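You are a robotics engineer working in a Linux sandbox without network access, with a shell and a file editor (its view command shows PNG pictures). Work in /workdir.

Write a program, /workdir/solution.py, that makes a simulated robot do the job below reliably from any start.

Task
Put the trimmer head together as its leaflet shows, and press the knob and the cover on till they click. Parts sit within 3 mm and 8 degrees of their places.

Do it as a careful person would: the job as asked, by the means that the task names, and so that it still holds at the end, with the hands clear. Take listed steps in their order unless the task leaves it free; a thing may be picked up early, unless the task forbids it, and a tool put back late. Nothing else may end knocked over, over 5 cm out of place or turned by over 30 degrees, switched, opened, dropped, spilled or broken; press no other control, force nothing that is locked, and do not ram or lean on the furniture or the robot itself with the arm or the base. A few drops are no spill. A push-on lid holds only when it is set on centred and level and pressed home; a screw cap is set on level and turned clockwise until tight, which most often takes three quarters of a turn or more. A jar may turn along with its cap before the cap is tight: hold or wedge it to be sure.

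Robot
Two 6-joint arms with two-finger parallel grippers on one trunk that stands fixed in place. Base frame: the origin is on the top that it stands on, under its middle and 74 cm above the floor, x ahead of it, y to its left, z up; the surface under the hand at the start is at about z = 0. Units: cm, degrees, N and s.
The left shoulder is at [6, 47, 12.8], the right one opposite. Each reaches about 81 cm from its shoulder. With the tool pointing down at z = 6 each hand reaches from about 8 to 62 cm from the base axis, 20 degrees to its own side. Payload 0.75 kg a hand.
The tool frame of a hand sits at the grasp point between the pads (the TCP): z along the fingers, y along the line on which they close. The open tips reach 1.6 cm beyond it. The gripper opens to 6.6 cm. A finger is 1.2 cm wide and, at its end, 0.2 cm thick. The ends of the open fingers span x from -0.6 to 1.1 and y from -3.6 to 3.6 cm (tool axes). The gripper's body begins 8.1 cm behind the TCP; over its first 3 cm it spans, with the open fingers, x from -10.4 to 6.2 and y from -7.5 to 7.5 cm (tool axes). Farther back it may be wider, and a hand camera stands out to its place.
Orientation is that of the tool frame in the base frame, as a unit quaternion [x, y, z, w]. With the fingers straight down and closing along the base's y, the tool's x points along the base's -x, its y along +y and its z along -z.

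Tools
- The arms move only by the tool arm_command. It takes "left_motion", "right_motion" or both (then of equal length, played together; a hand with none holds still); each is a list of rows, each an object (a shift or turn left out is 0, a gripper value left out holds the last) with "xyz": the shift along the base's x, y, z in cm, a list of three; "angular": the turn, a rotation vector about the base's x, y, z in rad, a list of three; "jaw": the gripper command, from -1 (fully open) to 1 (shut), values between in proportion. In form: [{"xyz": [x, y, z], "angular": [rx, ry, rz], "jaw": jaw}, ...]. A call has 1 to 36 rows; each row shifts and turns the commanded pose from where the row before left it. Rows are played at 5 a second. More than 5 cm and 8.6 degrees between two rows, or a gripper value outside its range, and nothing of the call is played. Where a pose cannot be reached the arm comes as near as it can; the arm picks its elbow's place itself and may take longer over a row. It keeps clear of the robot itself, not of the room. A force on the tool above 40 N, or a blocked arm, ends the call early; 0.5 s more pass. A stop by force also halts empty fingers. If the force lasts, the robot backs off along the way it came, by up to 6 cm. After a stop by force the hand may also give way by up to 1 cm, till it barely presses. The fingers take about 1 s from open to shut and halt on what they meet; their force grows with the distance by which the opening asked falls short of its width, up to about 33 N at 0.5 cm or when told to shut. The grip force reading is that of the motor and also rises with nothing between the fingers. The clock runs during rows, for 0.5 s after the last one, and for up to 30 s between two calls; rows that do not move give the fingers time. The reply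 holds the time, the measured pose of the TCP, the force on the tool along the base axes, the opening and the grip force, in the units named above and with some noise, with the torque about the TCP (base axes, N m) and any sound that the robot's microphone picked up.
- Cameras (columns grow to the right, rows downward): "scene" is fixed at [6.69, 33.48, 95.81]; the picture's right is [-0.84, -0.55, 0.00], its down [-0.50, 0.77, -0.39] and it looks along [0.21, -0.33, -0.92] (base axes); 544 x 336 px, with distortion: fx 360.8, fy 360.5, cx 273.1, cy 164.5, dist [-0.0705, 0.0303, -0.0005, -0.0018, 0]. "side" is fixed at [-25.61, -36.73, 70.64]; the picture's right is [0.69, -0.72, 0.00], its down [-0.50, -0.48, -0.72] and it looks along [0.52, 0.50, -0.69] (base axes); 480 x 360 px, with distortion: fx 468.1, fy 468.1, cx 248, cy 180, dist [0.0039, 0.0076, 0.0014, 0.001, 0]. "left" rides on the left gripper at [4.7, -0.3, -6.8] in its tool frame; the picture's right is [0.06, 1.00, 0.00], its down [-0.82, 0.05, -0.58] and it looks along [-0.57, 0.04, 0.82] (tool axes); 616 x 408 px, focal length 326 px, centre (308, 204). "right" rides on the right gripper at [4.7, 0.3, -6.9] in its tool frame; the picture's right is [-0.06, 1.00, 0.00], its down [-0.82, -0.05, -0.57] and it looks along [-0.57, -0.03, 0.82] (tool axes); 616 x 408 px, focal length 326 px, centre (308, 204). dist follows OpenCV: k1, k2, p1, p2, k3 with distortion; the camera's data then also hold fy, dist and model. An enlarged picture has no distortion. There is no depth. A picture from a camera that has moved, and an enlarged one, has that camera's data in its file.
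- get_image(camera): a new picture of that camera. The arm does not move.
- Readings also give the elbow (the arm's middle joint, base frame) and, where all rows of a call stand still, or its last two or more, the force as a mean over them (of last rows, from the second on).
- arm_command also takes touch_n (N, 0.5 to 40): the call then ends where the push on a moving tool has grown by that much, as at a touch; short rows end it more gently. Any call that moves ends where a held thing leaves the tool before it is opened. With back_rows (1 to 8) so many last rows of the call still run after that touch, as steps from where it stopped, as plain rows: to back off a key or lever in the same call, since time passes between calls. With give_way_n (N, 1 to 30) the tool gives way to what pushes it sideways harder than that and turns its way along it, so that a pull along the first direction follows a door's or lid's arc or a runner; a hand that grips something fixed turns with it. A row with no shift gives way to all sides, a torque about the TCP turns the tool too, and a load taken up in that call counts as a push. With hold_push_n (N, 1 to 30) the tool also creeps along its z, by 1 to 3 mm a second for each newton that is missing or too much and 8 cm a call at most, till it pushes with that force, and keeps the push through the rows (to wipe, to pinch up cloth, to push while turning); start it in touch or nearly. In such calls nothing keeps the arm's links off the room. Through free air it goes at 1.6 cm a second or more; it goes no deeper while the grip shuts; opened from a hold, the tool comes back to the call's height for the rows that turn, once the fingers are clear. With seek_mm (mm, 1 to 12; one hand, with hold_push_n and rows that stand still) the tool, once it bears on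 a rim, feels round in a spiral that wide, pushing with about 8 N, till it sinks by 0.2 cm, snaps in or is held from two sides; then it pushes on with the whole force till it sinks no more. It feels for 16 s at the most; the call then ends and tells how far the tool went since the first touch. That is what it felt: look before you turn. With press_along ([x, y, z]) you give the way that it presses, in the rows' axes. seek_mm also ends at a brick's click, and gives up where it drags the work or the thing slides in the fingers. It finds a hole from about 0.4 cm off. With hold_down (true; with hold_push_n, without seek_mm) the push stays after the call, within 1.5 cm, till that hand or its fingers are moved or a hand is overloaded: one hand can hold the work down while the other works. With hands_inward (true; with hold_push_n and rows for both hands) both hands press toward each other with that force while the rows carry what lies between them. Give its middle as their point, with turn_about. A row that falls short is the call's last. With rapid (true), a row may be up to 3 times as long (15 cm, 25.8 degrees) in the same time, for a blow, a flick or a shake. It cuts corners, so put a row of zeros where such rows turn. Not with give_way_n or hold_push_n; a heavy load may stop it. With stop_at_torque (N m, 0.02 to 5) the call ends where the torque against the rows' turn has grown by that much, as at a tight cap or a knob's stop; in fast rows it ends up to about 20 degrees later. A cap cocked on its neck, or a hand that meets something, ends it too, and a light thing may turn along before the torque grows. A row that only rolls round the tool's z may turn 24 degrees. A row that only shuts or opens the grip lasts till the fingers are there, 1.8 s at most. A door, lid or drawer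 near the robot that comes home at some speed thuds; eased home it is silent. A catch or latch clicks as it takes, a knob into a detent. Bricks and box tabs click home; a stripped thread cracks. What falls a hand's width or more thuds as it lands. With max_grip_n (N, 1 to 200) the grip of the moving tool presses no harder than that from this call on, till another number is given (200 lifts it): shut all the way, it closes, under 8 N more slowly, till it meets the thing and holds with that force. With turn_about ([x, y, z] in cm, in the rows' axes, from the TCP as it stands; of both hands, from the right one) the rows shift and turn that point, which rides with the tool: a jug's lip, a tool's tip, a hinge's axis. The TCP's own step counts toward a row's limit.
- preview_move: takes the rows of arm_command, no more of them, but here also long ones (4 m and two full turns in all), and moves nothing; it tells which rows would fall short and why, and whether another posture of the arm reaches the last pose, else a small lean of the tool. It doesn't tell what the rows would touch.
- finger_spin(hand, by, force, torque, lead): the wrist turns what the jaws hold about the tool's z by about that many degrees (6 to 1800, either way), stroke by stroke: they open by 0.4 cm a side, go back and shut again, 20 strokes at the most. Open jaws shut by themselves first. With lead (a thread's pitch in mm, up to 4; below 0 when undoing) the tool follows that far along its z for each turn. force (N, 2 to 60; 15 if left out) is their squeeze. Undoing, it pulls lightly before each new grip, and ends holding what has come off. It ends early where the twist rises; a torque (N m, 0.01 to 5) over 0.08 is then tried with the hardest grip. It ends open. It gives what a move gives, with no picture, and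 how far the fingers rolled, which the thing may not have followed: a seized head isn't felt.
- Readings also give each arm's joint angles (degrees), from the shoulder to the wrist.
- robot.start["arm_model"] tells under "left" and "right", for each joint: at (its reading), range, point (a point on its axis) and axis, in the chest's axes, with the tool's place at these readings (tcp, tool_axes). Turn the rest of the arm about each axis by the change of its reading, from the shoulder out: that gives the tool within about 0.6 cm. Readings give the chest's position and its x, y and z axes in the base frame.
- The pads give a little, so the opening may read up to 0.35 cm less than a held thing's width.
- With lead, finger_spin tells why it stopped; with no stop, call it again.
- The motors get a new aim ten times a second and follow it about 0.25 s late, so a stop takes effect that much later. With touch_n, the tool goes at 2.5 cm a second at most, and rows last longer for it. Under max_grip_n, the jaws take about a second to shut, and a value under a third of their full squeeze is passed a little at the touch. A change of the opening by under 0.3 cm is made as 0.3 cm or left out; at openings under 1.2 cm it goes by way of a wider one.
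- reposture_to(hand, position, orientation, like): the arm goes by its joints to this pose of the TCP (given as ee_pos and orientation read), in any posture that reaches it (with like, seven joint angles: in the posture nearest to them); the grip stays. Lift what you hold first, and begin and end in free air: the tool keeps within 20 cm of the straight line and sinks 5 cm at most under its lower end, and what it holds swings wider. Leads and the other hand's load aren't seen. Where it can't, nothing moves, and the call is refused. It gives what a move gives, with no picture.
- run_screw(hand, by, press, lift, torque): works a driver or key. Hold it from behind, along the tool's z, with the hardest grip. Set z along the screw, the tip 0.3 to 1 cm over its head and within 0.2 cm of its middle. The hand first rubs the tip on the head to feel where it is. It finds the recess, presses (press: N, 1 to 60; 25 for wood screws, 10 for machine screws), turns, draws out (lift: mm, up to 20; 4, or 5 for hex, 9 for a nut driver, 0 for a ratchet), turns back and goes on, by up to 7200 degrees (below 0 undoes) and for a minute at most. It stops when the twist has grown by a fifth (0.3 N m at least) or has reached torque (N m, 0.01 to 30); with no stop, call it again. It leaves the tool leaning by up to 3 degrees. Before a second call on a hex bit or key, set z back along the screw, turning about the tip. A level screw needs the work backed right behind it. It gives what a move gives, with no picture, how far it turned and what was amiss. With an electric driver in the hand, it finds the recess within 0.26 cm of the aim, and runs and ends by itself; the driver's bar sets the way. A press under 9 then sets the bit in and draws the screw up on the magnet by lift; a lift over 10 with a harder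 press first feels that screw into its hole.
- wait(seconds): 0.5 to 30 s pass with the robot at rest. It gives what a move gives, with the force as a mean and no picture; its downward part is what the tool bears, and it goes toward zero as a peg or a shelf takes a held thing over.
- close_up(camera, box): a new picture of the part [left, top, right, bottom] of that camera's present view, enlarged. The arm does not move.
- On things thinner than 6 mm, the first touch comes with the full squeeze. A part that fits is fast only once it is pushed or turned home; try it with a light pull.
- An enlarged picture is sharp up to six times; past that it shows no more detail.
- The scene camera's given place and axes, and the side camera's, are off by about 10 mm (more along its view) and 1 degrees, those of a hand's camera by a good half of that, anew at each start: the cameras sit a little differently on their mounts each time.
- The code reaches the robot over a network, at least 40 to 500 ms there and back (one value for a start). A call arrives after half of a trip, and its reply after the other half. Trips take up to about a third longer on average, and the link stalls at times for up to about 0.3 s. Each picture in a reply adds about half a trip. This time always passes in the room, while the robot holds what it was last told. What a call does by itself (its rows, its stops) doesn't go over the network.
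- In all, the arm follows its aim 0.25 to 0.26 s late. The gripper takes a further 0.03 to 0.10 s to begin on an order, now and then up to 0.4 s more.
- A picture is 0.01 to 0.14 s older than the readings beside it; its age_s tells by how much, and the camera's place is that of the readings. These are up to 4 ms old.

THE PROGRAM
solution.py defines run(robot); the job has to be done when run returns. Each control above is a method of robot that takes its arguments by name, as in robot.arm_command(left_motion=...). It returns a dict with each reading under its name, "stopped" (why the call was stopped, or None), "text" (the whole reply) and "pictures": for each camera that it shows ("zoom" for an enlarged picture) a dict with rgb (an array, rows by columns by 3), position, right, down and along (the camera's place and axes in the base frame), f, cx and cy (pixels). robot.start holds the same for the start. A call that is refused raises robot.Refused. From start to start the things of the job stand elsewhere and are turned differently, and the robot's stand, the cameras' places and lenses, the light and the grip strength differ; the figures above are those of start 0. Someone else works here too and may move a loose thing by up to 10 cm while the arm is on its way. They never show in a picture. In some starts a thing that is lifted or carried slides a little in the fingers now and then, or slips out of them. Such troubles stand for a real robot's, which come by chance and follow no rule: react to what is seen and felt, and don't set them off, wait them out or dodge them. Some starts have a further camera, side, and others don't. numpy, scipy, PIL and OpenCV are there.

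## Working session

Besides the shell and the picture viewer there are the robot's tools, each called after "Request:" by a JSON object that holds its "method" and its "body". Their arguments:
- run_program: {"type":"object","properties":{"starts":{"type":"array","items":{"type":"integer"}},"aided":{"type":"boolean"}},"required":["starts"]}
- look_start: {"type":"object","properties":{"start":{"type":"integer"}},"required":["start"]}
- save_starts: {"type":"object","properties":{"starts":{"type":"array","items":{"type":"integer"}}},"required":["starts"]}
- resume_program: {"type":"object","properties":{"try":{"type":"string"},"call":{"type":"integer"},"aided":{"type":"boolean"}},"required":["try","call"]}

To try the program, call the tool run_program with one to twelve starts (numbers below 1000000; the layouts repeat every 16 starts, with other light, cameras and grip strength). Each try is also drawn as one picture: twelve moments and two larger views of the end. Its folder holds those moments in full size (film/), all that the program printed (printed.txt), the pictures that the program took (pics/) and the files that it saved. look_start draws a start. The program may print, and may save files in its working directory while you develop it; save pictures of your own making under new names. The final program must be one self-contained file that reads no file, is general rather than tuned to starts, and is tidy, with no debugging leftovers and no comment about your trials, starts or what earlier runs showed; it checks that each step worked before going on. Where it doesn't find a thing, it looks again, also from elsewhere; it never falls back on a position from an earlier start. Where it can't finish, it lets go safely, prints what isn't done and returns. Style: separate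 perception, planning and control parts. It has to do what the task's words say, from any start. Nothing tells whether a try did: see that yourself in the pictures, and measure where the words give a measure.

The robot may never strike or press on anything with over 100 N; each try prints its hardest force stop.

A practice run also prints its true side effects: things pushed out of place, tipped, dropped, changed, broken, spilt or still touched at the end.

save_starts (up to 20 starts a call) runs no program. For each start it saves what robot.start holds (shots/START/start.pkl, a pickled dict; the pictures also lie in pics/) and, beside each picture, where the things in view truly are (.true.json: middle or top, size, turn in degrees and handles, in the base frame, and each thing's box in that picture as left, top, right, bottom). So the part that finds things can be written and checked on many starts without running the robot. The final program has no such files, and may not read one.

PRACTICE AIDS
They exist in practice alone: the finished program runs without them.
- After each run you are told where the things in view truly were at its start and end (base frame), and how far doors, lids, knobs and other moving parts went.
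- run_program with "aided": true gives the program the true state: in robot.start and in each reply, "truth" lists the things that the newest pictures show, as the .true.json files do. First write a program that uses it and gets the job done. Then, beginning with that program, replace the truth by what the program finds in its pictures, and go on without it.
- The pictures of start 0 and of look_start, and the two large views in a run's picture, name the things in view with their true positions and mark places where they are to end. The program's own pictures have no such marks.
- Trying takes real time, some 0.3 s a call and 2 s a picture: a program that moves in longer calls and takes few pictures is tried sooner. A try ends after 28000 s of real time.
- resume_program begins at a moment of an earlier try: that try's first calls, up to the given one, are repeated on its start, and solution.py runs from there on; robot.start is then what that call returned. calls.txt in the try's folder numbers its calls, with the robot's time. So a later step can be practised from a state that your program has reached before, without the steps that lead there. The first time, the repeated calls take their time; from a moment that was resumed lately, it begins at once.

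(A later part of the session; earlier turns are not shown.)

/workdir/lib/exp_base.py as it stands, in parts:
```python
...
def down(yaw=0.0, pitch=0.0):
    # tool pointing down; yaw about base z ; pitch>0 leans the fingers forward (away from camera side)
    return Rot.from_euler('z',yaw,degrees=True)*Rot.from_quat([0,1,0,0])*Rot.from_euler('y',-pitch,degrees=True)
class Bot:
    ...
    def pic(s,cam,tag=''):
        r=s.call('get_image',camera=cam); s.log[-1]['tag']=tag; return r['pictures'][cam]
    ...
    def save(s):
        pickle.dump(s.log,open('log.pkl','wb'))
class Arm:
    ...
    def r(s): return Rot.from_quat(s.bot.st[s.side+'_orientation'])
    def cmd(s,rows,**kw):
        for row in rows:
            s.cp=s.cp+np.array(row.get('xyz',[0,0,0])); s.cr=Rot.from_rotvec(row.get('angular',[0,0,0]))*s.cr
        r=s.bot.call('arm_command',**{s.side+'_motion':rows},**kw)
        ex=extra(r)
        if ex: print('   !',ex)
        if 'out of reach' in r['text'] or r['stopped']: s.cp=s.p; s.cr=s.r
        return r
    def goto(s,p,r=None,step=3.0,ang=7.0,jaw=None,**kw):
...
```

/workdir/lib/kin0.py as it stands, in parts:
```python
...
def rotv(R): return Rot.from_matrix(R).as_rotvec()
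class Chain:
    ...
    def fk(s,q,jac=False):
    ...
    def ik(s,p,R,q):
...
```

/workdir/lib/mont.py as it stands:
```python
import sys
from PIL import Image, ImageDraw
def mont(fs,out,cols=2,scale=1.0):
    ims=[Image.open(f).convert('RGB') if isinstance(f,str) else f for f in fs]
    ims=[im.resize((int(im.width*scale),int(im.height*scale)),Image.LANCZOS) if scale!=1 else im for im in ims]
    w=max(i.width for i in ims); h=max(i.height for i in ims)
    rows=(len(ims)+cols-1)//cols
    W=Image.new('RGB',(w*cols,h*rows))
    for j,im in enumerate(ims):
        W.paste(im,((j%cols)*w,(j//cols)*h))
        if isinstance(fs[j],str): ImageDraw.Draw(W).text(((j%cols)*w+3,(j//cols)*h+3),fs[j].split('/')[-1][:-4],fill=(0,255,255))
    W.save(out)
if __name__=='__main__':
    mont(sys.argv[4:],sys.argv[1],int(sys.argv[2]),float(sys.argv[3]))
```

```bash
cd /workdir; mkdir -p src; cat > src/a_geom.py <<'EOF'
import re

import cv2
import numpy as np
from scipy.spatial.transform import Rotation

# ----------------------------------------------------------------------------
# Geometry: poses are 4 x 4 matrices, lengths are cm, angles are rad
# ----------------------------------------------------------------------------

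DEG = np.pi / 180
UP = np.array([0.0, 0.0, 1.0])


def rot(vector):
    return cv2.Rodrigues(np.asarray(vector, float).reshape(3, 1))[0]


def rotvec(matrix):
    return Rotation.from_matrix(matrix).as_rotvec()


def pose(place=(0, 0, 0), turn=None):
    out = np.eye(4)
    out[:3, 3] = place
    if turn is not None:
        out[:3, :3] = turn
    return out


def upright(x, y, z=0.0, yaw=0.0):
    return pose((x, y, z), rot(UP * yaw))


def inv(a):
    return pose(-a[:3, :3].T @ a[:3, 3], a[:3, :3].T)


def apply(a, points):
    return np.asarray(points, float) @ a[:3, :3].T + a[:3, 3]


def twist(six):
    return pose(six[:3], rot(six[3:]))


def untwist(a):
    return np.r_[a[:3, 3], rotvec(a[:3, :3])]


def yaw_of(a):
    return np.arctan2(a[1, 0] - a[0, 1], a[0, 0] + a[1, 1])


def tilt_of(a):
    return np.arccos(np.clip(a[2, 2], -1, 1))


def wrap(angle, period=2 * np.pi):
    return (angle + period / 2) % period - period / 2


def norm(vector):
    return float(np.linalg.norm(vector))


def unit(vector):
    vector = np.asarray(vector, float)
    return vector / np.maximum(np.linalg.norm(vector, axis=-1, keepdims=True), 1e-12)


def polar(radius, angle):
    return np.stack([radius * np.cos(angle), radius * np.sin(angle)], -1)


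def lifted(points, z):
    points = np.asarray(points, float)
    return np.column_stack([points, np.broadcast_to(z, len(points))])
EOF
cat > src/b_shape.py <<'EOF'


class Shape:
    """A solid as a camera sees it: creases, round flanks, and faces that hide things."""

    def __init__(self):
        self.creases = np.zeros((0, 2, 3))
        self.flanks = []
        self.faces = np.zeros((0, 3, 3))

    def line(self, points, closed=False):
        points = np.asarray(points, float)
        if closed:
            points = np.vstack([points, points[:1]])
        self.creases = np.vstack([self.creases, np.stack([points[:-1], points[1:]], 1)])

    def strip(self, a, b, closed=False):
        a, b = np.asarray(a, float), np.asarray(b, float)
        if closed:
            a, b = np.vstack([a, a[:1]]), np.vstack([b, b[:1]])
        self.faces = np.vstack([self.faces, np.stack([a[:-1], a[1:], b[1:]], 1),
                                np.stack([a[:-1], b[1:], b[:-1]], 1)])

    def prism(self, foot, top, lines=True, corners=None):
        """A convex solid between two outlines."""
        foot, top = np.asarray(foot, float), np.asarray(top, float)
        self.strip(foot, top, closed=True)
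        for outline in (foot, top):
            self.strip(outline[1:], outline[[0] * (len(outline) - 1)])
            if lines:
                self.line(outline, closed=True)
        if lines:
            for k in range(len(foot)) if corners is None else corners:
                self.line([foot[k], top[k]])

    def box(self, low, high, lines=True):
        outline = [(low[0], low[1]), (high[0], low[1]), (high[0], high[1]), (low[0], high[1])]
        self.prism(lifted(outline, low[2]), lifted(outline, high[2]), lines)

    def ring(self, radius, z):
        self.line(lifted(polar(radius, np.arange(72) * 5 * DEG), z), closed=True)

    def turned(self, profile, rings, flanks=()):
        """A solid of revolution from (radius, z) points; rings and flanks index into them."""
        around = np.arange(36) * 10 * DEG
        circles = [lifted(polar(r, around), z) for r, z in profile]
        for a, b in zip(circles, circles[1:]):
            self.strip(a, b, closed=True)
        for k in rings:
            self.ring(*profile[k])
        self.flanks += [(*profile[k], *profile[k + 1]) for k in flanks]

    def segments(self, eye):
        """The creases and the outlines of the flanks, for an eye in the shape's frame."""
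        out = [self.creases]
        away, bearing = np.hypot(eye[0], eye[1]), np.arctan2(eye[1], eye[0])
        for r0, z0, r1, z1 in self.flanks:
            ratio = (r0 + (r1 - r0) * (eye[2] - z0) / (z1 - z0)) / max(away, 1e-6)
            spread = np.arccos(np.clip(ratio, -1, 1))
            for angle in (bearing + spread, bearing - spread):
                foot = np.r_[polar(r0, angle), z0]
                out.append([[foot, np.r_[polar(r1, angle), z1] if abs(ratio) < 1 else foot]])
        return np.concatenate(out)
EOF
cat > src/d_fit.py <<'EOF'


class Picture:
    """A camera picture with its projection and its gradients."""

    def __init__(self, data):
        self.rgb = data["rgb"]
        self.focal = np.array([data["f"], data.get("fy", data["f"])], float)
        self.centre = np.array([data["cx"], data["cy"]], float) - 0.5
        self.dist = np.asarray(data["dist"], float) if "dist" in data else None
        self.size = np.array(self.rgb.shape[1::-1])
        u, _, v = np.linalg.svd(np.column_stack([data["right"], data["down"], data["along"]]))
        self.told = pose(data["position"], u @ v)
        self._tone = self._bins = None

    def project(self, points):
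        """Pixels of points given in the camera's frame."""
        points = np.asarray(points, float)
        flat = points[..., :2] / np.maximum(points[..., 2:], 0.1)
        if self.dist is not None:
            r2 = np.minimum((flat ** 2).sum(-1, keepdims=True), 1.5)
            flat = flat * (1 + self.dist[0] * r2 + self.dist[1] * r2 ** 2)
        return flat * self.focal + self.centre

    def rays(self, pixels):
        flat = (np.asarray(pixels, float) - self.centre) / self.focal
        if self.dist is not None:
            bent = flat
            for _ in range(6):
                r2 = (flat ** 2).sum(-1, keepdims=True)
                flat = bent / (1 + self.dist[0] * r2 + self.dist[1] * r2 ** 2)
        return np.concatenate([flat, np.ones_like(flat[..., :1])], -1)

    def inside(self, pixels, margin=0):
        return ((pixels >= margin) & (pixels <= self.size - 1 - margin)).all(-1)

    @property
    def tone(self):
        """Brightness and two colour differences, on a scale that favours the dark."""
        if self._tone is None:
            root = np.sqrt(self.rgb.astype(np.float32) + 6) * 16
            mix = np.float32([[0.3, 0.5, 0.2], [0.5, 0, -0.5], [-0.25, 0.5, -0.25]])
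            self._tone = cv2.GaussianBlur(cv2.transform(root, mix), (0, 0), 0.8)
        return self._tone

    def colours(self, pixels, image=None):
        pixels = np.asarray(pixels, np.float32)
        shape = pixels.shape[:-1]
        pixels = pixels.reshape(len(pixels), -1, 2)
        image = self.tone if image is None else image
        out = cv2.remap(image, pixels, None, cv2.INTER_LINEAR, borderMode=cv2.BORDER_REPLICATE)
        return out.reshape(*shape, -1)

    @property
    def bins(self):
        """The strength of sharp edges in each of eight directions."""
        if self._bins is None:
            smooth = cv2.GaussianBlur(self.tone, (0, 0), 0.9)
            sharp = smooth - cv2.GaussianBlur(self.tone, (0, 0), 4.0)
            gx, gy = (cv2.Sobel(sharp, cv2.CV_32F, *d, scale=0.125) for d in ((1, 0), (0, 1)))
            xx, yy, xy = (gx * gx).sum(2), (gy * gy).sum(2), (gx * gy).sum(2)
            strength = np.hypot(xx - yy, 2 * xy)
            strength /= strength + max(0.5, 8 * float(np.median(strength)))
            angle = np.arctan2(2 * xy, xx - yy) / 2
            self._bins = [strength * np.cos(angle - k * np.pi / 8) ** 8 for k in range(8)]
        return self._bins


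def hidden(points, faces, slack=0.06):
    """Which points lie behind a face; all are given in the camera's frame."""
    faces = faces[(faces[:, :, 2] > 0.5).all(1)]
    if not len(faces) or not len(points):
        return np.zeros(len(points), bool)
    sides = np.cross(faces, np.roll(faces, -1, 1))
    volume = np.einsum("ij,ij->i", sides[:, 0], faces[:, 2])
    keep = np.abs(volume) > 1e-7
    sides = (sides[keep] / volume[keep, None, None]).astype(np.float32)
    a, b, c = (points.astype(np.float32) @ sides[:, k].T for k in range(3))
    nearer = a + b + c > (1 + slack / points[:, 2:]).astype(np.float32)
    return ((a >= 0) & (b >= 0) & (c >= 0) & nearer).any(1)


class Outline:
    """Points on the edges of a shape that a picture should show, with the shape at `place`."""

    def __init__(self, picture, shape, place, screens=None, spacing=5.0):
        segments = shape.segments(inv(place)[:3, 3])
        ends = apply(place, segments)
        pixels = picture.project(ends)
        length = np.linalg.norm(pixels[:, 1] - pixels[:, 0], axis=1)
        length = np.minimum(length, 3000) * (ends[:, :, 2] > 1).all(1)
        run = np.r_[0, np.cumsum(length)]
        at = np.arange(spacing / 2, run[-1], spacing)
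        index = np.searchsorted(run, at, "right") - 1
        share = ((at - run[index]) / length[index])[:, None]
        points = segments[index, 0] * (1 - share) + segments[index, 1] * share
        along = unit(pixels[index, 1] - pixels[index, 0])
        normals = along[:, ::-1] * (1, -1)
        seen = apply(place, points)
        keep = np.flatnonzero(picture.inside(picture.project(seen), 3))
        keep = keep[~hidden(seen[keep], apply(place, shape.faces))]
        if screens is not None and len(screens):
            step = np.column_stack([normals[keep], np.zeros(len(keep))])
            step *= 4 * seen[keep, 2:] / picture.focal[0]
            both = hidden(np.vstack([seen[keep] + step, seen[keep] - step]), screens, 0.1)
            keep = keep[~both.reshape(2, -1).any(0)]
        self.picture, self.index, self.share = picture, index[keep], share[keep]
        self.points, self.normals = points[keep], normals[keep]
        self.pixels = picture.project(seen[keep])

    def __len__(self):
        return len(self.points)

    def search(self, reach):
        """Finds the edges of the picture that cross each normal within `reach` pixels."""
        steps = np.arange(-int(reach) - 4, int(reach) + 5)
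        line = self.pixels[:, None] + steps[:, None] * self.normals[:, None]
        along = (self.normals[:, ::-1] * (1, -1))[:, None]
        profile = sum(self.picture.colours(line + k * along) for k in (-3, -1.5, 0, 1.5, 3)) / 5
        slope = np.linalg.norm(profile[:, 2:] - profile[:, :-2], axis=2) / 2
        before, here, after = slope[:, 2:-4], slope[:, 3:-3], slope[:, 4:-2]
        peak = (here > before) & (here >= after)
        bend = np.minimum(before - 2 * here + after, -1e-6)
        self.offsets = steps[4:-4] + np.clip((before - after) / (2 * bend), -0.5, 0.5)
        sharp = np.maximum(here - np.minimum(slope[:, :-6], slope[:, 6:]), 0) ** 2
        self.strengths = peak * sharp / (sharp + 2.0) * (1 + np.log1p(here / 4))

    def misses(self, place, sigma):
        """Each point's way to its edge in pixels, and how much to trust that."""
        moved = self.picture.project(apply(place, self.points)) - self.pixels
        gaps = self.offsets - (moved * self.normals).sum(1, keepdims=True)
        weights = self.strengths * np.exp(-0.5 * (gaps / sigma) ** 2)
        total = weights.sum(1)
        return (weights * gaps).sum(1) / (total + 1e-9), total / (total + 0.35)

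    def jacobian(self, place):
        """The points' motion along their normals for a twist in the shape's frame."""
        seen = apply(place, self.points)
        pull = self.normals * self.picture.focal / seen[:, 2:]
        pull = np.column_stack([pull, -(pull * seen[:, :2]).sum(1) / seen[:, 2]]) @ place[:3, :3]
        return np.column_stack([pull, np.cross(self.points, pull)])

    def best_shift(self, reach, blur):
        """The shift in the picture at which the most edges match, and their share."""
        reach = int(reach)
        maps = self.picture.padded_bins(blur)
        which = np.round(np.arctan2(self.normals[:, 1], self.normals[:, 0]) * 8 / np.pi)
        total = np.zeros((2 * reach + 1,) * 2, np.float32)
        for (u, v), k in zip(np.round(self.pixels).astype(int) + PAD - reach, which.astype(int) % 8):
            total += maps[k][v:v + 2 * reach + 1, u:u + 2 * reach + 1]
        v, u = np.unravel_index(total.argmax(), total.shape)
        return np.array([u, v]) - reach, total[v, u] / max(len(self), 1)


PAD = 160


def padded_bins(self, blur):
    cache = self.__dict__.setdefault("_padded", {})
    if blur not in cache:
        disc = cv2.getStructuringElement(cv2.MORPH_ELLIPSE, (2 * blur + 1,) * 2)
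        cache[blur] = [np.pad(cv2.GaussianBlur(cv2.dilate(b, disc), (0, 0), 0.5 + blur / 2), PAD)
                       for b in self.bins]
    return cache[blur]


Picture.padded_bins = padded_bins


def slid(picture, place, shift, pivot):
    """The pose that shows the same view of a shape, `shift` pixels farther in the picture."""
    a = unit(apply(place, pivot))
    b = unit(picture.rays(picture.project(apply(place, pivot)) + shift))
    return pose(turn=rot(np.cross(a, b))) @ place


class Fit:
    """A shape's pose in a camera's frame, with the share of its edges that the pictures bear out."""

    def __init__(self, place, share, count, information):
        self.place, self.share, self.count, self.information = place, share, count, information


def fit_edges(pictures, shape, place, prior, spread, screens=None, sigmas=(6, 3.5, 2, 1.2)):
    """Moves a shape onto the edges of pictures taken from one spot; `prior` holds it by `spread`."""
    stiffness = np.diag(1 / np.asarray(spread, float) ** 2)
    outlines, information = [], stiffness
    for sigma in sigmas:
        outlines = [Outline(p, shape, place, screens) for p in pictures]
        outlines = [o for o in outlines if len(o)]
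        for outline in outlines:
            outline.search(3 * sigma + 2)
        for _ in range(8):
            information = stiffness.copy()
            pull = stiffness @ untwist(inv(place) @ prior)
            for outline in outlines:
                miss, trust = outline.misses(place, sigma)
                jacobian = outline.jacobian(place)
                weighted = jacobian.T * (trust / (2.0 + sigma ** 2))
                information += weighted @ jacobian
                pull += weighted @ miss
            place = place @ twist(1.3 * np.linalg.solve(information, pull))
    trust = [o.misses(place, 1.2)[1] for o in outlines]
    trust = np.concatenate(trust) if trust else np.zeros(0)
    return Fit(place, float(trust.mean()) if len(trust) else 0.0, len(trust), information)
EOF
cat > lib/dev.py <<'EOF'
import sys,glob,pickle,json,os
sys.path.insert(0,'/workdir/lib')
from PIL import Image, ImageDraw
from mont import mont
for f in sorted(glob.glob('/workdir/src/*.py')):
    exec(compile(open(f).read(),f,'exec'))
np.set_printoptions(precision=3,suppress=True,linewidth=170)
def overlay(pic,items,label='',crop=None,scale=1):
    im=Image.fromarray(pic.rgb)
    if scale!=1: im=im.resize((im.width*scale,im.height*scale),Image.BICUBIC)
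    d=ImageDraw.Draw(im)
    for shape,place,screens in items:
        o=Outline(pic,shape,place,screens,spacing=5/scale)
        if not len(o): continue
        o.search(5); m,t=o.misses(place,1.2)
        for (u,v),w in zip((o.pixels+.5)*scale-.5,t):
            d.point([(round(u),round(v)),(round(u)+1,round(v))],fill=(0,255,0) if w>0.4 else (255,0,255))
    if crop is not None: im=im.crop([c*scale for c in crop]); d=ImageDraw.Draw(im)
    d.text((3,14),label,fill=(0,255,255))
    return im
def lastrun(): return sorted(glob.glob('/workdir/runs/*'))[-1]
def rundir(n): return glob.glob(f'/workdir/runs/{n:03d}_*')[0]
def views(n):
    """groups of pictures taken from one spot in an experiment log"""
    L=pickle.load(open(rundir(n)+'/log.pkl','rb')); out=[]; st=None; cur=None; truth=None
    for e in L:
        if 'left_ee_pos' in e['r']: st=e['r']; cur=None
        if e['name'] in('get_image','close_up'):
            cam=e['kw']['camera']; p=Picture(list(e['pics'].values())[0])
            if cur is None or cur['cam']!=cam:
                cur=dict(cam=cam,pics=[],st=st,tag=e.get('tag',''),start=L[0]['r'],truth=e['r'].get('truth')); out.append(cur)
            cur['pics'].append(p)
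    return out
def bundle(make,params,items,free,rounds=(3,2,1.2,1.0,1.0),verbose=True):
    """items: dicts with pics, place, screens. Fits shape parameters and the poses."""
    params=dict(params); free=list(free); p0=np.array([params[k] for k in free])
    for sigma in rounds:
        shape=make(**params); shapes=[make(**{**params,k:params[k]+1e-3}) for k in free]
        outs=[]
        for it in items:
            eye=inv(it['place'])[:3,3]; s0=shape.segments(eye); ds=[(s.segments(eye)-s0)/1e-3 for s in shapes]
            os_=[]
            for p in it['pics']:
                o=Outline(p,shape,it['place'],it.get('screens'),spacing=3)
                if not len(o): continue
                o.search(3*sigma+2); o.base=o.points.copy()
                o.D=np.stack([d[o.index,0]*(1-o.share)+d[o.index,1]*o.share for d in ds],-1); os_.append(o)
            outs.append(os_)
        x=np.zeros(len(free)); n=len(free)
        for _ in range(12):
            N=n+6*len(items); H=np.eye(N)*1e-1; g=np.zeros(N); H[:n,:n]+=np.eye(n)*30; g[:n]+=30*(p0-np.array([params[k] for k in free])-x)
            for i,(it,os_) in enumerate(zip(items,outs)):
                idx=np.r_[np.arange(n),n+6*i+np.arange(6)]
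                if 'spread' in it:
                    S=np.diag(1/np.array(it['spread'])**2); H[np.ix_(idx[n:],idx[n:])]+=S; g[idx[n:]]+=S@untwist(inv(it['place'])@it['prior'])
                for o in os_:
                    o.points=o.base+o.D@x
                    m,t=o.misses(it['place'],sigma); J=o.jacobian(it['place'])
                    J=np.column_stack([np.einsum('ij,ijk->ik',J[:,:3],o.D),J])
                    H[np.ix_(idx,idx)]+=(J.T*t)@J; g[idx]+=(J.T*t)@m
            d=np.linalg.solve(H,g)*1.3; x+=d[:n]
            for i,it in enumerate(items): it['place']=it['place']@twist(d[n+6*i:n+6*i+6])
        for k,v in zip(free,x): params[k]+=v
    sd=np.sqrt(np.diag(np.linalg.inv(H)))[:n]
    for it,os_ in zip(items,outs):
        it['share']=np.concatenate([o.misses(it['place'],1.2)[1] for o in os_]).mean() if os_ else 0
    if verbose:
        print('  '.join(f'{k}={params[k]:.3f}({s*1000:.0f})' for k,s in zip(free,sd))); print('shares',np.round([it['share'] for it in items],2))
    return params
EOF
cat > lib/shapes0.py <<'EOF'
def housing_shape(R=5.2,r=4.8,H=3.8,floor=0.4,fo=5.05,fi=4.65,fw=1.24,fwi=1.19,sw=0.78,sz=2.0,nw=1.1,nz=3.0,af=1.3,hz=1.7,tr=0.5,tz=1.85,inside=True):
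    s=Shape()
    for sx in (1,-1):
        for sy in (1,-1):
            def arc(rad,flat,w):
                a=np.linspace(np.arctan2(w,flat),np.arccos(nw/rad),14)
                pts=polar(rad,a); pts[0]=(flat,w)
                return np.vstack([[(flat,sw)],pts])*(sx,sy)
            o,i=arc(R,fo,fw),arc(r,fi,fwi)
            s.line(lifted(np.vstack([o,i[::-1]]),H),closed=True)
            s.strip(lifted(o,H),lifted(i,H)); s.strip(lifted(o,H),lifted(o,0)); s.strip(lifted(i,H),lifted(i,floor))
            s.line(lifted(o,0))
            if inside: s.line(lifted(i,floor))
            so,si=np.array([(fo,0),(fo,sw)])*(sx,sy),np.array([(fi,0),(fi,sw)])*(sx,sy)
            no=polar(R,np.linspace(np.pi/2,np.arccos(nw/R),4))*(sx,sy); ni=polar(r,np.linspace(np.pi/2,np.arccos(nw/r),4))*(sx,sy)
            for a,b,z in((so,si,sz),(no,ni,nz)):
                s.line(lifted(np.vstack([a,b[::-1]]),z)); s.line(lifted(a,0))
                if inside: s.line(lifted(b,floor))
                s.strip(lifted(a,z),lifted(b,z)); s.strip(lifted(a,z),lifted(a,0)); s.strip(lifted(b,z),lifted(b,floor))
                e=[a[-1],b[-1]]; s.strip(lifted(e,z),lifted(e,H))
                for p in e: s.line([[*p,z],[*p,H]])
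    s.turned([(0,floor),(fi+0.2,floor)],[])
    s.flanks.append((R,0,R,nz))
    if inside:
        hexa=polar(af/np.sqrt(3),np.arange(6)*60*DEG)
        s.prism(lifted(hexa,floor),lifted(hexa,hz),lines=False); s.line(lifted(hexa,hz),closed=True)
        s.turned([(af/2,hz),(tr,tz),(0,tz)],[1])
    return s
HP=dict(R=5.2,r=4.8,H=3.8,floor=0.4,fo=5.05,fi=4.65,fw=1.24,fwi=1.19,sw=0.78,sz=2.0,nw=1.1,nz=3.0,af=1.3,hz=1.7,tr=0.5,tz=1.85)
EOF
cat > tmp/h1.py <<'EOF'
exec(open('/workdir/lib/dev.py').read()); exec(open('/workdir/lib/shapes0.py').read())
import time
V=[v for v in views(4)+views(6) if v['tag'].startswith('H')]
W=upright(32.8,-1.7,0,-78*DEG); S=housing_shape(); ims=[]
for v in V:
    t=time.time()
    p=v['pics'][0]; pl=inv(p.told)@W; v['p0']=pl
    o=Outline(p,S,pl); sh,sc=o.best_shift(50,3); pl=slid(p,pl,sh,[0,0,2])
    f=fit_edges([p],S,pl,pl,[1,1,1,.1,.1,.1],sigmas=(5,3,2,1.2))
    f=fit_edges(v['pics'],S,f.place,pl,[1,1,1,.1,.1,.1],sigmas=(3,2,1.2))
    v['place']=f.place
    cam=W@inv(f.place)
    print(v['tag'],sh,round(sc,2),round(f.share,2),cam[:3,3]-p.told[:3,3],rotvec(cam[:3,:3]@p.told[:3,:3].T)/DEG,round(time.time()-t,2))
P=bundle(housing_shape,HP,V,[k for k in HP if k!='R'])
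S=housing_shape(**P)
pickle.dump(([v['place'] for v in V],P),open('tmp/h1.pkl','wb'))
mont([overlay(V[i]['pics'][1],[(S,V[i]['place'],None)]) for i in (0,4,13,16,20,25)],'tmp/m.png',2,1)
EOF
python3 tmp/h1.py
```

```text
H 0 0 [-4  4] 0.72 0.79 [-0.559 -0.12   0.545] [ 0.588 -0.468  1.407] 0.22
H 12 -25 [-4  1] 0.81 0.84 [-0.249 -0.181  0.613] [ 1.141 -0.389  1.192] 0.24
H 57 0 [-2 -1] 0.71 0.77 [-0.203 -0.318  0.514] [ 0.384 -0.785  1.309] 0.25
H 102 0 [ 7 -3] 0.73 0.77 [ 0.271 -0.216  0.517] [ 0.686 -0.815  1.315] 0.23
H 102 30 [10  2] 0.66 0.78 [ 0.273 -0.575  0.213] [ 0.476 -1.824  0.595] 0.22
H 57 30 [-1 -2] 0.75 0.79 [-0.352 -0.471  0.274] [-0.02  -1.405  1.058] 0.24
H 12 30 [-7  6] 0.62 0.78 [-0.814 -0.212  0.3  ] [-0.517 -0.257  1.533] 0.24
H -33 0 [-2  5] 0.69 0.78 [-0.72   0.115  0.536] [ 0.4   -0.32   1.595] 0.22
H -33 25 [-2  8] 0.65 0.78 [-0.89   0.271  0.315] [-0.234  0.346  1.636] 0.22
H 145 0 [10  1] 0.72 0.77 [0.481 0.272 0.538] [ 0.759 -0.422  1.486] 0.22
H 100 -25 [ 7 -5] 0.77 0.75 [0.412 0.164 0.534] [0.75  0.004 1.445] 0.27
H 12 0 [-3  1] 0.75 0.81 [-0.414 -0.336  0.486] [ 0.256 -0.634  1.521] 0.24
H 12 0 [-5  0] 0.66 0.79 [-0.422 -0.347  0.453] [ 0.211 -0.663  1.433] 0.25
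H slot 102 -20 [ 1 -8] 0.74 0.75 [0.192 0.003 0.548] [0.653 0.09  1.253] 0.24
H slot 102 0 [ 3 -6] 0.76 0.69 [ 0.218 -0.199  0.534] [ 0.67  -0.594  1.183] 0.23
H slot 102 30 [5 0] 0.78 0.7 [ 0.255 -0.526  0.267] [ 0.5   -1.696  0.701] 0.24
H slot 60 0 [-3 -1] 0.65 0.67 [ 0.015 -0.37   0.49 ] [ 0.566 -0.562  1.911] 0.24
H slot 12 0 [-11   2] 0.54 0.39 [0.195 0.734 1.091] [-3.065  1.847  1.976] 0.26
H slot 12 -15 [-3  6] 0.56 0.7 [-0.315 -0.223  0.553] [ 0.863 -0.481  1.675] 0.25
H bolt 60 -20 [-3 -2] 0.67 0.68 [ 0.016 -0.316  0.534] [ 1.284 -0.063  1.364] 0.29
H bolt 60 0 [-2 -3] 0.61 0.67 [-0.056 -0.318  0.523] [ 0.519 -0.501  1.406] 0.29
H bolt 60 15 [0 1] 0.58 0.67 [-0.103 -0.436  0.427] [ 0.238 -0.88   1.674] 0.25
H bolt 102 15 [8 1] 0.61 0.66 [ 0.194 -0.318  0.461] [ 0.564 -1.386  0.963] 0.23
H notch 60 0 [-2 -1] 0.69 0.71 [-0.015 -0.326  0.5  ] [ 0.375 -0.671  1.961] 0.26
H notch 102 -15 [-4 -3] 0.61 0.68 [ 0.259 -0.108  0.576] [ 0.461 -0.164  1.827] 0.32
H notch 30 15 [-4  1] 0.6 0.67 [-0.407 -0.378  0.441] [ 0.051 -0.597  1.961] 0.28
r=4.793(0)  H=3.796(2)  floor=0.401(2)  fo=5.054(1)  fi=4.649(1)  fw=1.245(6)  fwi=1.179(6)  sw=0.741(1)  sz=1.993(2)  nw=1.060(1)  nz=2.895(3)  af=1.177(1)  hz=1.561(3)  tr=0.603(1)  tz=1.554(3)
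shares [0.81 0.86 0.8  0.79 0.82 0.83 0.83 0.81 0.83 0.78 0.77 0.83 0.81 0.78 0.74 0.79 0.74 0.4  0.73 0.78 0.75 0.77 0.76 0.78 0.72 0.79]
```

View /workdir/tmp/m.png

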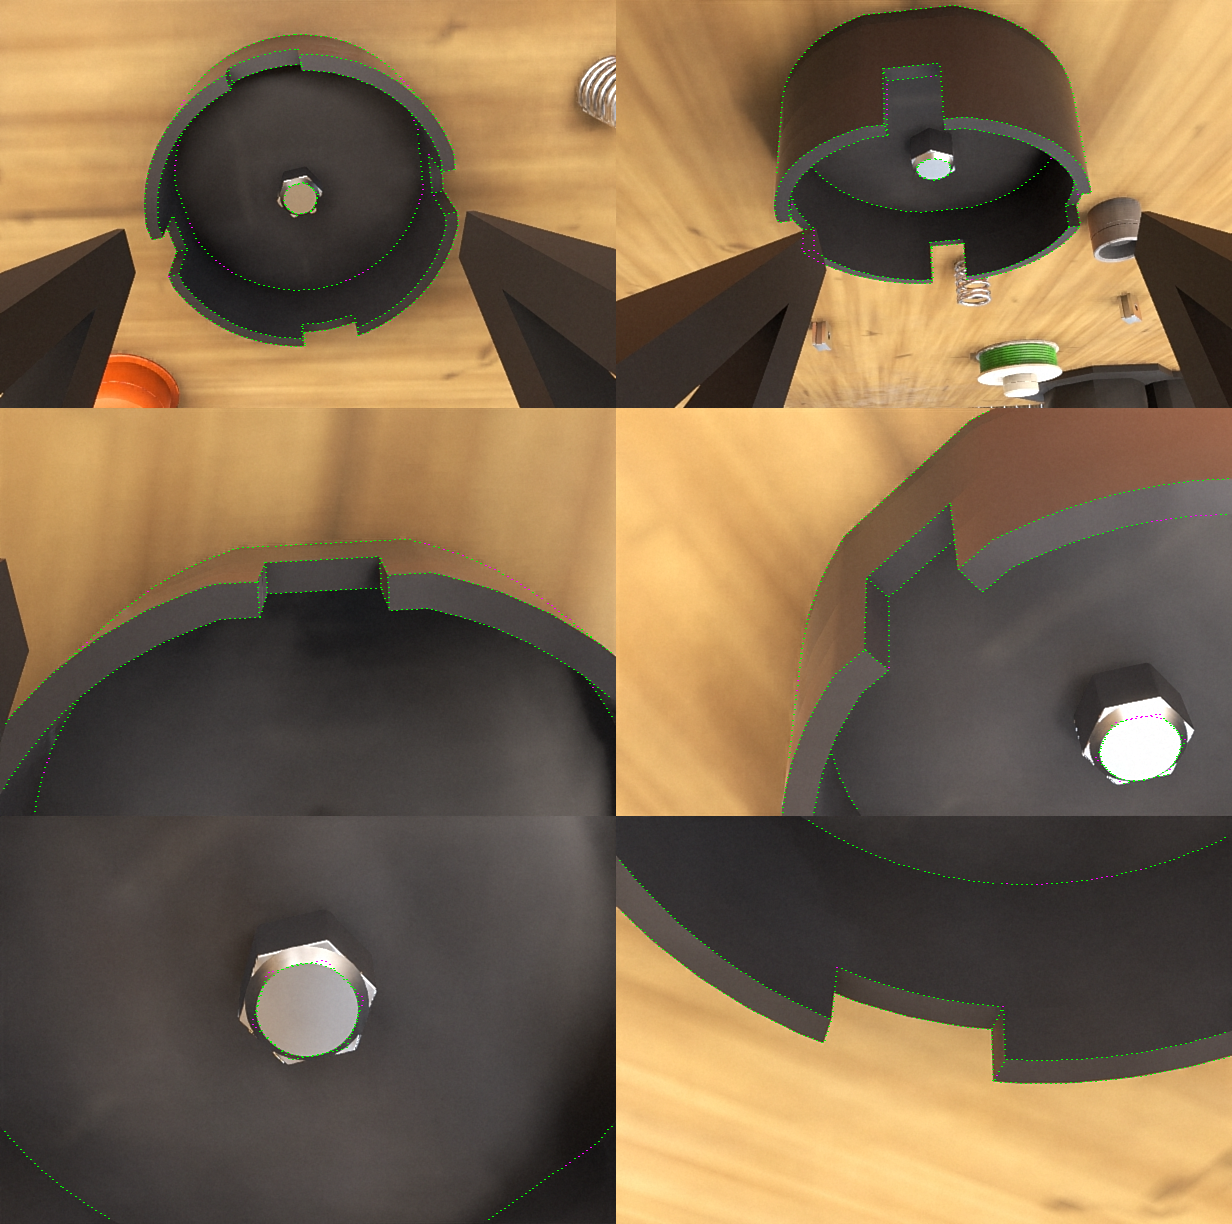

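```bash
cd /workdir; cat >> lib/shapes0.py <<'EOF'
HP.update(r=4.8,H=3.8,floor=0.4,fo=5.05,fi=4.65,fw=1.24,fwi=1.19,sw=0.74,sz=2.0,nw=1.06,nz=2.9,af=1.5,hz=1.4,tr=0.6,tz=1.55)
def rounded(hw,H,c,n=4):
    pts=[]
    for k,(cy,cz) in enumerate([(hw-c,H-c),(c-hw,H-c),(c-hw,c),(hw-c,c)]):
        pts.append(polar(c,(k+np.linspace(0,1,n))*np.pi/2)+(cy,cz))
    return np.vstack(pts)
def eyelet_shape(t=0.5,g=0.25,w=1.0,ww=0.7,H=1.8,c=0.15,cw=0.1,hr=0.3,hz=0.9):
    s=Shape()
    o=rounded(w,H,c); at=lambda x,p: np.column_stack([np.full(len(p),x),p])
    for sx in(1,-1):
        s.prism(at(sx*g,o),at(sx*t,o),corners=[])
        s.line(at(sx*(t+0.001),polar(hr,np.arange(24)*15*DEG)+(0,hz)),closed=True)
    o=rounded(ww,H,cw)
    s.prism(at(-g,o),at(g,o),corners=[0,3,4,7,8,11,12,15][:0])
    for sy in(1,-1):
        s.line([(-g,sy*(ww-cw*.3),H-cw*.3),(g,sy*(ww-cw*.3),H-cw*.3)])
    return s
EP=dict(t=0.5,g=0.25,w=1.0,ww=0.7,H=1.8,c=0.15,cw=0.1,hr=0.3,hz=0.9)
def knob_shape(R=2.6,fz=0.25,r=2.2,H=2.8,rt=2.0,cz=2.0):
    s=Shape(); s.turned([(0,0),(R,0),(R,fz),(r,fz),(r,cz),(rt,H),(0,H)],[1,2,3,4,5],[1,3,4]); return s
KP=dict(R=2.6,fz=0.25,r=2.2,H=2.8,rt=2.0,cz=2.0)
def spool_shape(R=4.15,z1=0.25,z2=2.3,z3=2.55,r=1.6,H=4.3,rt=1.45,cz=4.1,rl=3.7):
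    s=Shape(); s.turned([(0,0),(R,0),(R,z1),(rl,z1),(rl,z2),(R,z2),(R,z3),(r,z3),(r,cz),(rt,H),(0,H)],[1,2,5,6,7,8,9],[1,3,5,7]); return s
SP=dict(R=4.15,z1=0.25,z2=2.3,z3=2.55,r=1.6,H=4.3,rt=1.45,cz=4.1,rl=3.7)
def cover_shape(R=5.2,z0=0.9,z1=1.3,ro=2.65,ri=2.3,H=2.6,pw=0.7,p0=4.0,p1=5.1,pz=1.36):
    s=Shape(); s.turned([(ri,z0),(R,z0),(R,z1),(ro,z1),(ro,H),(ri,H),(ri,z0)],[0,1,2,3,4,5],[1,3])
    for sx in(1,-1):
        s.line(lifted([(sx*p1,pw),(sx*p0,pw),(sx*p0,-pw),(sx*p1,-pw)],pz))
    return s
CP=dict(R=5.2,z0=0.9,z1=1.3,ro=2.65,ri=2.3,H=2.6,pw=0.7,p0=4.0,p1=5.1,pz=1.36)
def hub_shape(R=1.3,ri=1.1,H=2.2,fz=1.3):
    s=Shape(); s.turned([(0,0),(R,0),(R,H),(ri,H),(ri,fz),(0,fz)],[1,2,3,4],[1]); return s
UP_=dict(R=1.3,ri=1.1,H=2.2,fz=1.3)
EOF
cat > tmp/h2.py <<'EOF'
exec(open('/workdir/lib/dev.py').read()); exec(open('/workdir/lib/shapes0.py').read())
V=[v for v in views(4)+views(6) if v['tag'].startswith('H')]
pl,_=pickle.load(open('tmp/h1.pkl','rb'))
for v,p in zip(V,pl): v['place']=p
V=V[19:23]+V[13:17]
P=bundle(housing_shape,HP,V,['af','hz','tr','tz','sw'])
ims=[overlay(V[1]['pics'][1],[(housing_shape(**P),V[1]['place'],None)])]
def go(tag,make,P,W,free,show,zc):
    V=[v for v in views(4) if v['tag'].startswith(tag)]; S=make(**P)
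    for v in V:
        p=v['pics'][0]; pl=inv(p.told)@W
        o=Outline(p,S,pl); sh,sc=o.best_shift(50,2); pl=slid(p,pl,sh,[0,0,zc])
        v['spread']=[1,1,1,.03,.03,.03]; v['prior']=pl
        f=fit_edges([p],S,pl,pl,v['spread'],sigmas=(3,2,1.2))
        f=fit_edges(v['pics'],S,f.place,pl,v['spread'],sigmas=(5,3,2,1.2)); v['place']=f.place
    P=bundle(make,P,V,free,rounds=(6,4,3,2,1.2,1,1)); S=make(**P)
    for v in V:
        cam=W@inv(v['place']); p=v['pics'][0]
        print(v['tag'],cam[:3,3]-p.told[:3,3],rotvec(cam[:3,:3]@p.told[:3,:3].T)/DEG)
    for i in show: ims.append(overlay(V[i]['pics'][1],[(S,V[i]['place'],None)]))
go('E',eyelet_shape,EP,upright(39.1,20.3,0,9*DEG),[k for k in EP if k!='w'],[0,3],1)
go('knob',knob_shape,KP,upright(43.9,-10.6,0),[k for k in KP if k!='R'],[3],1.4)
go('spool',spool_shape,SP,upright(21.3,29.7,0),[k for k in SP if k!='R'],[3],2.2)
go('cover',cover_shape,CP,upright(15,-13.4,0,(-38+90)*DEG),[k for k in CP if k not in('R','H')],[4],1.3)
mont(ims,'tmp/m.png',2,1)
EOF
python3 tmp/h2.py
```

```text
af=1.478(1)  hz=1.372(2)  tr=0.603(1)  tz=1.556(2)  sw=0.741(1)
shares [0.79 0.77 0.78 0.78 0.78 0.74 0.8  0.75]
t=0.487(1)  g=0.239(0)  ww=0.712(2)  H=1.810(4)  c=0.180(4)  cw=0.054(7)  hr=0.315(2)  hz=0.926(3)
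shares [0.65 0.8  0.8  0.78 0.74]
E -20 -25 [ 0.813  0.196 -0.194] [0.802 2.163 1.713]
E -20 0 [ 0.945  0.075 -0.079] [0.718 2.608 2.046]
E -60 0 [ 0.719 -0.362 -0.07 ] [1.191 2.707 2.119]
E -60 30 [ 0.685 -0.813  0.245] [-0.165  3.449  0.771]
E -20 35 [1.486 0.19  0.197] [0.537 1.268 3.262]
fz=0.015(2)  r=2.182(1)  H=2.395(2)  rt=2.046(1)  cz=1.425(2)
shares [0.78 0.78 0.81 0.8  0.81]
knob 20 -25 [-0.09  -0.362  0.244] [ 0.877 -0.678  1.26 ]
knob 20 0 [-0.386 -0.248  0.215] [ 0.124 -0.886  0.385]
knob 60 0 [-0.053 -0.311  0.219] [ 0.306 -1.165  0.182]
knob 60 30 [-0.636 -0.448  0.009] [-0.463 -1.81  -1.885]
knob 100 30 [-0.418 -0.64  -0.039] [ 0.37  -1.946 -2.648]
z1=0.001(5)  z2=2.324(5)  z3=2.326(5)  r=1.690(1)  H=3.937(5)  rt=1.699(1)  cz=3.929(5)  rl=3.827(5)
shares [0.76 0.78 0.75 0.77 0.81]
spool -20 -25 [ 0.7   -0.304 -0.391] [0.512 2.63  0.284]
spool -20 0 [ 0.761 -0.303 -0.35 ] [0.113 2.703 0.361]
spool -60 0 [ 0.667 -0.634 -0.349] [ 0.808  2.539 -1.294]
spool -60 30 [ 0.606 -0.94  -0.115] [-0.726  2.933 -0.626]
spool -20 35 [ 0.827 -0.326 -0.141] [0.421 2.621 1.94 ]
z0=1.262(2)  z1=1.279(2)  ro=2.680(1)  ri=2.281(1)  pw=0.661(2)  p0=4.228(3)  p1=5.100(182)  pz=1.411(5)
shares [0.86 0.84 0.84 0.82 0.82]
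cover 20 -25 [ 0.054 -0.298  0.509] [ 0.94 -0.33  1.72]
cover 20 0 [-0.163 -0.295  0.517] [ 0.328 -0.277  1.891]
cover 60 0 [ 0.239 -0.265  0.495] [ 0.514 -0.631  1.903]
cover 60 30 [ 0.079 -0.408  0.439] [ 0.255 -0.988  1.666]
cover 100 30 [ 0.644 -0.193  0.452] [ 0.475 -1.474  1.496]
```

View /workdir/tmp/m.png

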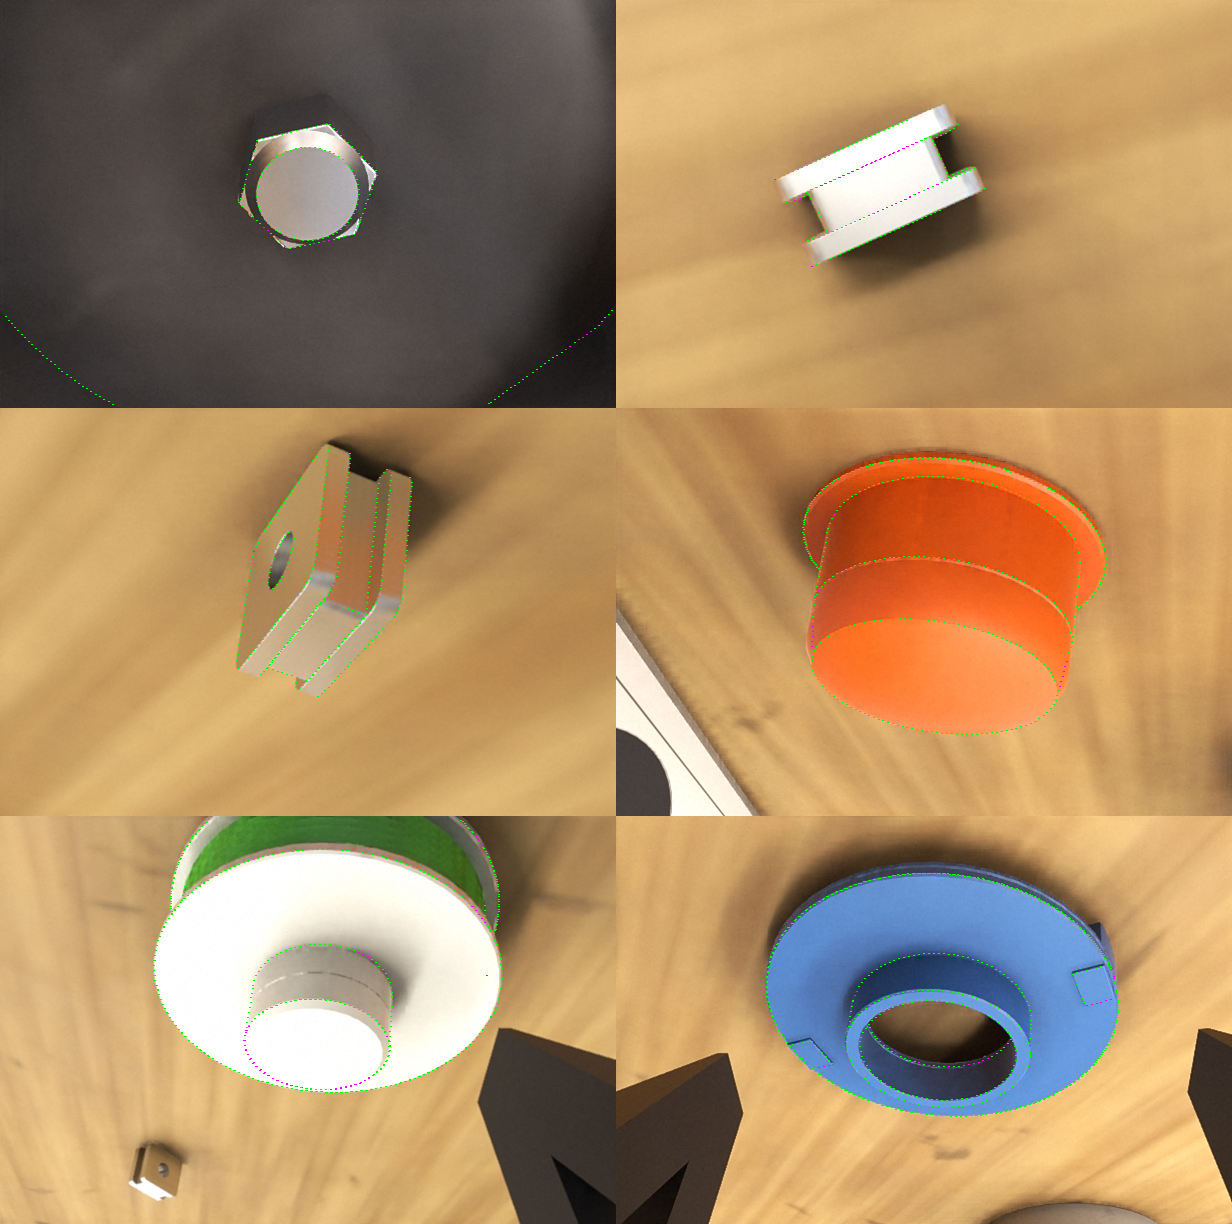

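```bash
cd /workdir; cat lib/exp_base.py lib/kin0.py > solution.py; cat >> solution.py <<'EOF'
def run(robot):
    B=Bot(robot); R=B.arm['right']; L=B.arm['left']
    C=Chain(robot.start,'right')
    np.set_printoptions(precision=2,suppress=True,linewidth=190,floatmode='fixed',sign=' ')
    try:
        L.goto([30,40,28],down())
        R.goto([28,-3,9],down(40))
        q0=C.ik(R.cp,R.cr.as_matrix(),np.radians(B.st['right_joint angles'])[C.use]); p0=R.cp.copy(); r0=R.cr
        def play(offs):
            rows=[]; p,M=R.cp,R.cr.as_matrix()
            for o in offs:
                p1,M1=C.fk(q0+np.radians(o)); rows.append({'xyz':(p1-p).tolist(),'angular':rotv(M1@M.T).tolist()}); p,M=p1,M1
            R.cmd(rows)
        def err():
            q=np.radians(B.st['right_joint angles'])[C.use]; qi=C.ik(R.p,R.r.as_matrix(),q)
            return np.r_[R.p-p0,np.degrees(qi-q0)]
        d=np.array([.33,.85,-.28,.2,.22,.15])
        rng=np.random.default_rng(0)
        for name,k0,k1,n,per in [('none',0,0,1,1),('k2.5 p1',2.5,0.5,24,1),('k4 p1',3.5,0.8,30,1),('k1.6 p2',1.7,0.5,32,2),('k2 p2 short',2,0.5,16,2)]:
            E=[]
            for i in range(8):
                o=rng.choice([-1,1],6)*np.abs(d)*2.5
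                play([o/2,o,o])
                play([o/2]+[d*k*(1 if (j//per)%2 else -1) for j,k in enumerate(np.linspace(k0,k1,n))]+[0*d])
                E.append(err())
            print(name); print(np.array(E)[:,:3].T); print(' mean',np.mean(E,0),'\n sd  ',np.std(E,0))
    finally:
        B.save()
EOF
```

```text
(no output)
```

Request:
{"method": "run_program", "body": {"starts": [0], "aided": true}}

```text
start 0: the program ran to its end; ended at 288 s after 82 calls; force stops 0; side effects: none; picture: runs/008_start0/film.png
truly, at the start (base frame, cm): trimmer head housing middle [32.8, -1.7, 1.9], turned -78.0 degrees; line eyelet middle [39.1, 20.3, 0.9], turned 9.0 degrees; line eyelet middle [16.6, 15.1, 0.9], turned -136.0 degrees; drive hub middle [23.3, 3.3, 1.1], turned 161.0 degrees; bump spring middle [29.5, 9.1, 1.3], turned 8.0 degrees; wound spool middle [21.3, 29.7, 2.2], turned -94.0 degrees; bump knob middle [43.9, -10.6, 1.4], turned -23.0 degrees; spool cover middle [15.0, -13.4, 1.3], turned -38.0 degrees; trimmer head leaflet middle [61.4, -5.8, 13.3], turned -98.0 degrees
truly, at the end (base frame, cm): trimmer head housing middle [32.8, -1.7, 1.9], turned -78.0 degrees; line eyelet middle [39.1, 20.3, 0.9], turned 9.0 degrees; line eyelet middle [16.6, 15.1, 0.9], turned -136.0 degrees; drive hub middle [23.3, 3.3, 1.1], turned 161.0 degrees; bump spring middle [29.5, 9.1, 1.3], turned 8.0 degrees; wound spool middle [21.3, 29.7, 2.2], turned -94.0 degrees; bump knob middle [43.9, -10.6, 1.4], turned -23.0 degrees; spool cover middle [15.0, -13.4, 1.3], turned -38.0 degrees; trimmer head leaflet middle [61.4, -5.8, 13.3], turned -98.0 degrees
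none
[[-0.56  0.14 -0.56 -0.42  0.11 -0.42  0.21  0.07]
 [-0.48 -0.29 -0.47 -0.03 -0.61  0.19 -0.35 -0.35]
 [-1.25  0.45 -1.35 -0.89 -1.33  0.45  0.37  0.28]]
 mean [-0.18 -0.30 -0.41 -0.26 -0.09  0.96  0.74 -0.31 -0.31] 
 sd   [ 0.32  0.24  0.81  0.39  0.90  0.36  0.11  0.27  0.18]
k2.5 p1
[[-0.20 -0.29 -0.31 -0.15 -0.22 -0.29 -0.32 -0.36]
 [-0.33 -0.24 -0.37 -0.22 -0.23 -0.38 -0.40 -0.34]
 [-0.47 -0.34 -0.34 -0.33 -0.52 -0.63 -0.64 -0.60]]
 mean [-0.27 -0.31 -0.48 -0.19 -0.20  1.30  0.77 -0.58 -0.26] 
 sd   [ 0.07  0.07  0.13  0.06  0.06  0.29  0.06  0.30  0.13]
k4 p1
[[-0.37 -0.37 -0.35 -0.35 -0.31 -0.18 -0.34 -0.42]
 [-0.32 -0.27 -0.40 -0.34 -0.36 -0.42 -0.46 -0.33]
 [-0.55 -0.48 -0.45 -0.71 -0.50 -0.51 -0.73 -0.67]]
 mean [-0.34 -0.36 -0.57 -0.12 -0.25  1.56  0.72 -0.71 -0.16] 
 sd   [ 0.07  0.06  0.10  0.07  0.11  0.20  0.12  0.22  0.12]
k1.6 p2
[[-0.37 -0.37 -0.20 -0.31 -0.23 -0.21 -0.21 -0.26]
 [-0.44 -0.47 -0.42 -0.47 -0.54 -0.60 -0.56 -0.44]
 [-0.53 -0.47 -0.53 -0.53 -0.55 -0.52 -0.64 -0.54]]
 mean [-0.27 -0.49 -0.54 -0.27 -0.48  1.88  0.75 -0.86 -0.15] 
 sd   [ 0.07  0.06  0.04  0.08  0.04  0.10  0.09  0.21  0.09]
k2 p2 short
[[-0.28 -0.32 -0.14 -0.24 -0.25 -0.19 -0.19 -0.17]
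 [-0.57 -0.49 -0.57 -0.52 -0.43 -0.51 -0.48 -0.33]
 [-0.56 -0.49 -0.57 -0.51 -0.44 -0.53 -0.52 -0.38]]
 mean [-0.22 -0.49 -0.50 -0.31 -0.32  1.53  0.73 -0.48 -0.18] 
 sd   [ 0.06  0.07  0.06  0.07  0.16  0.33  0.10  0.25  0.07]
```

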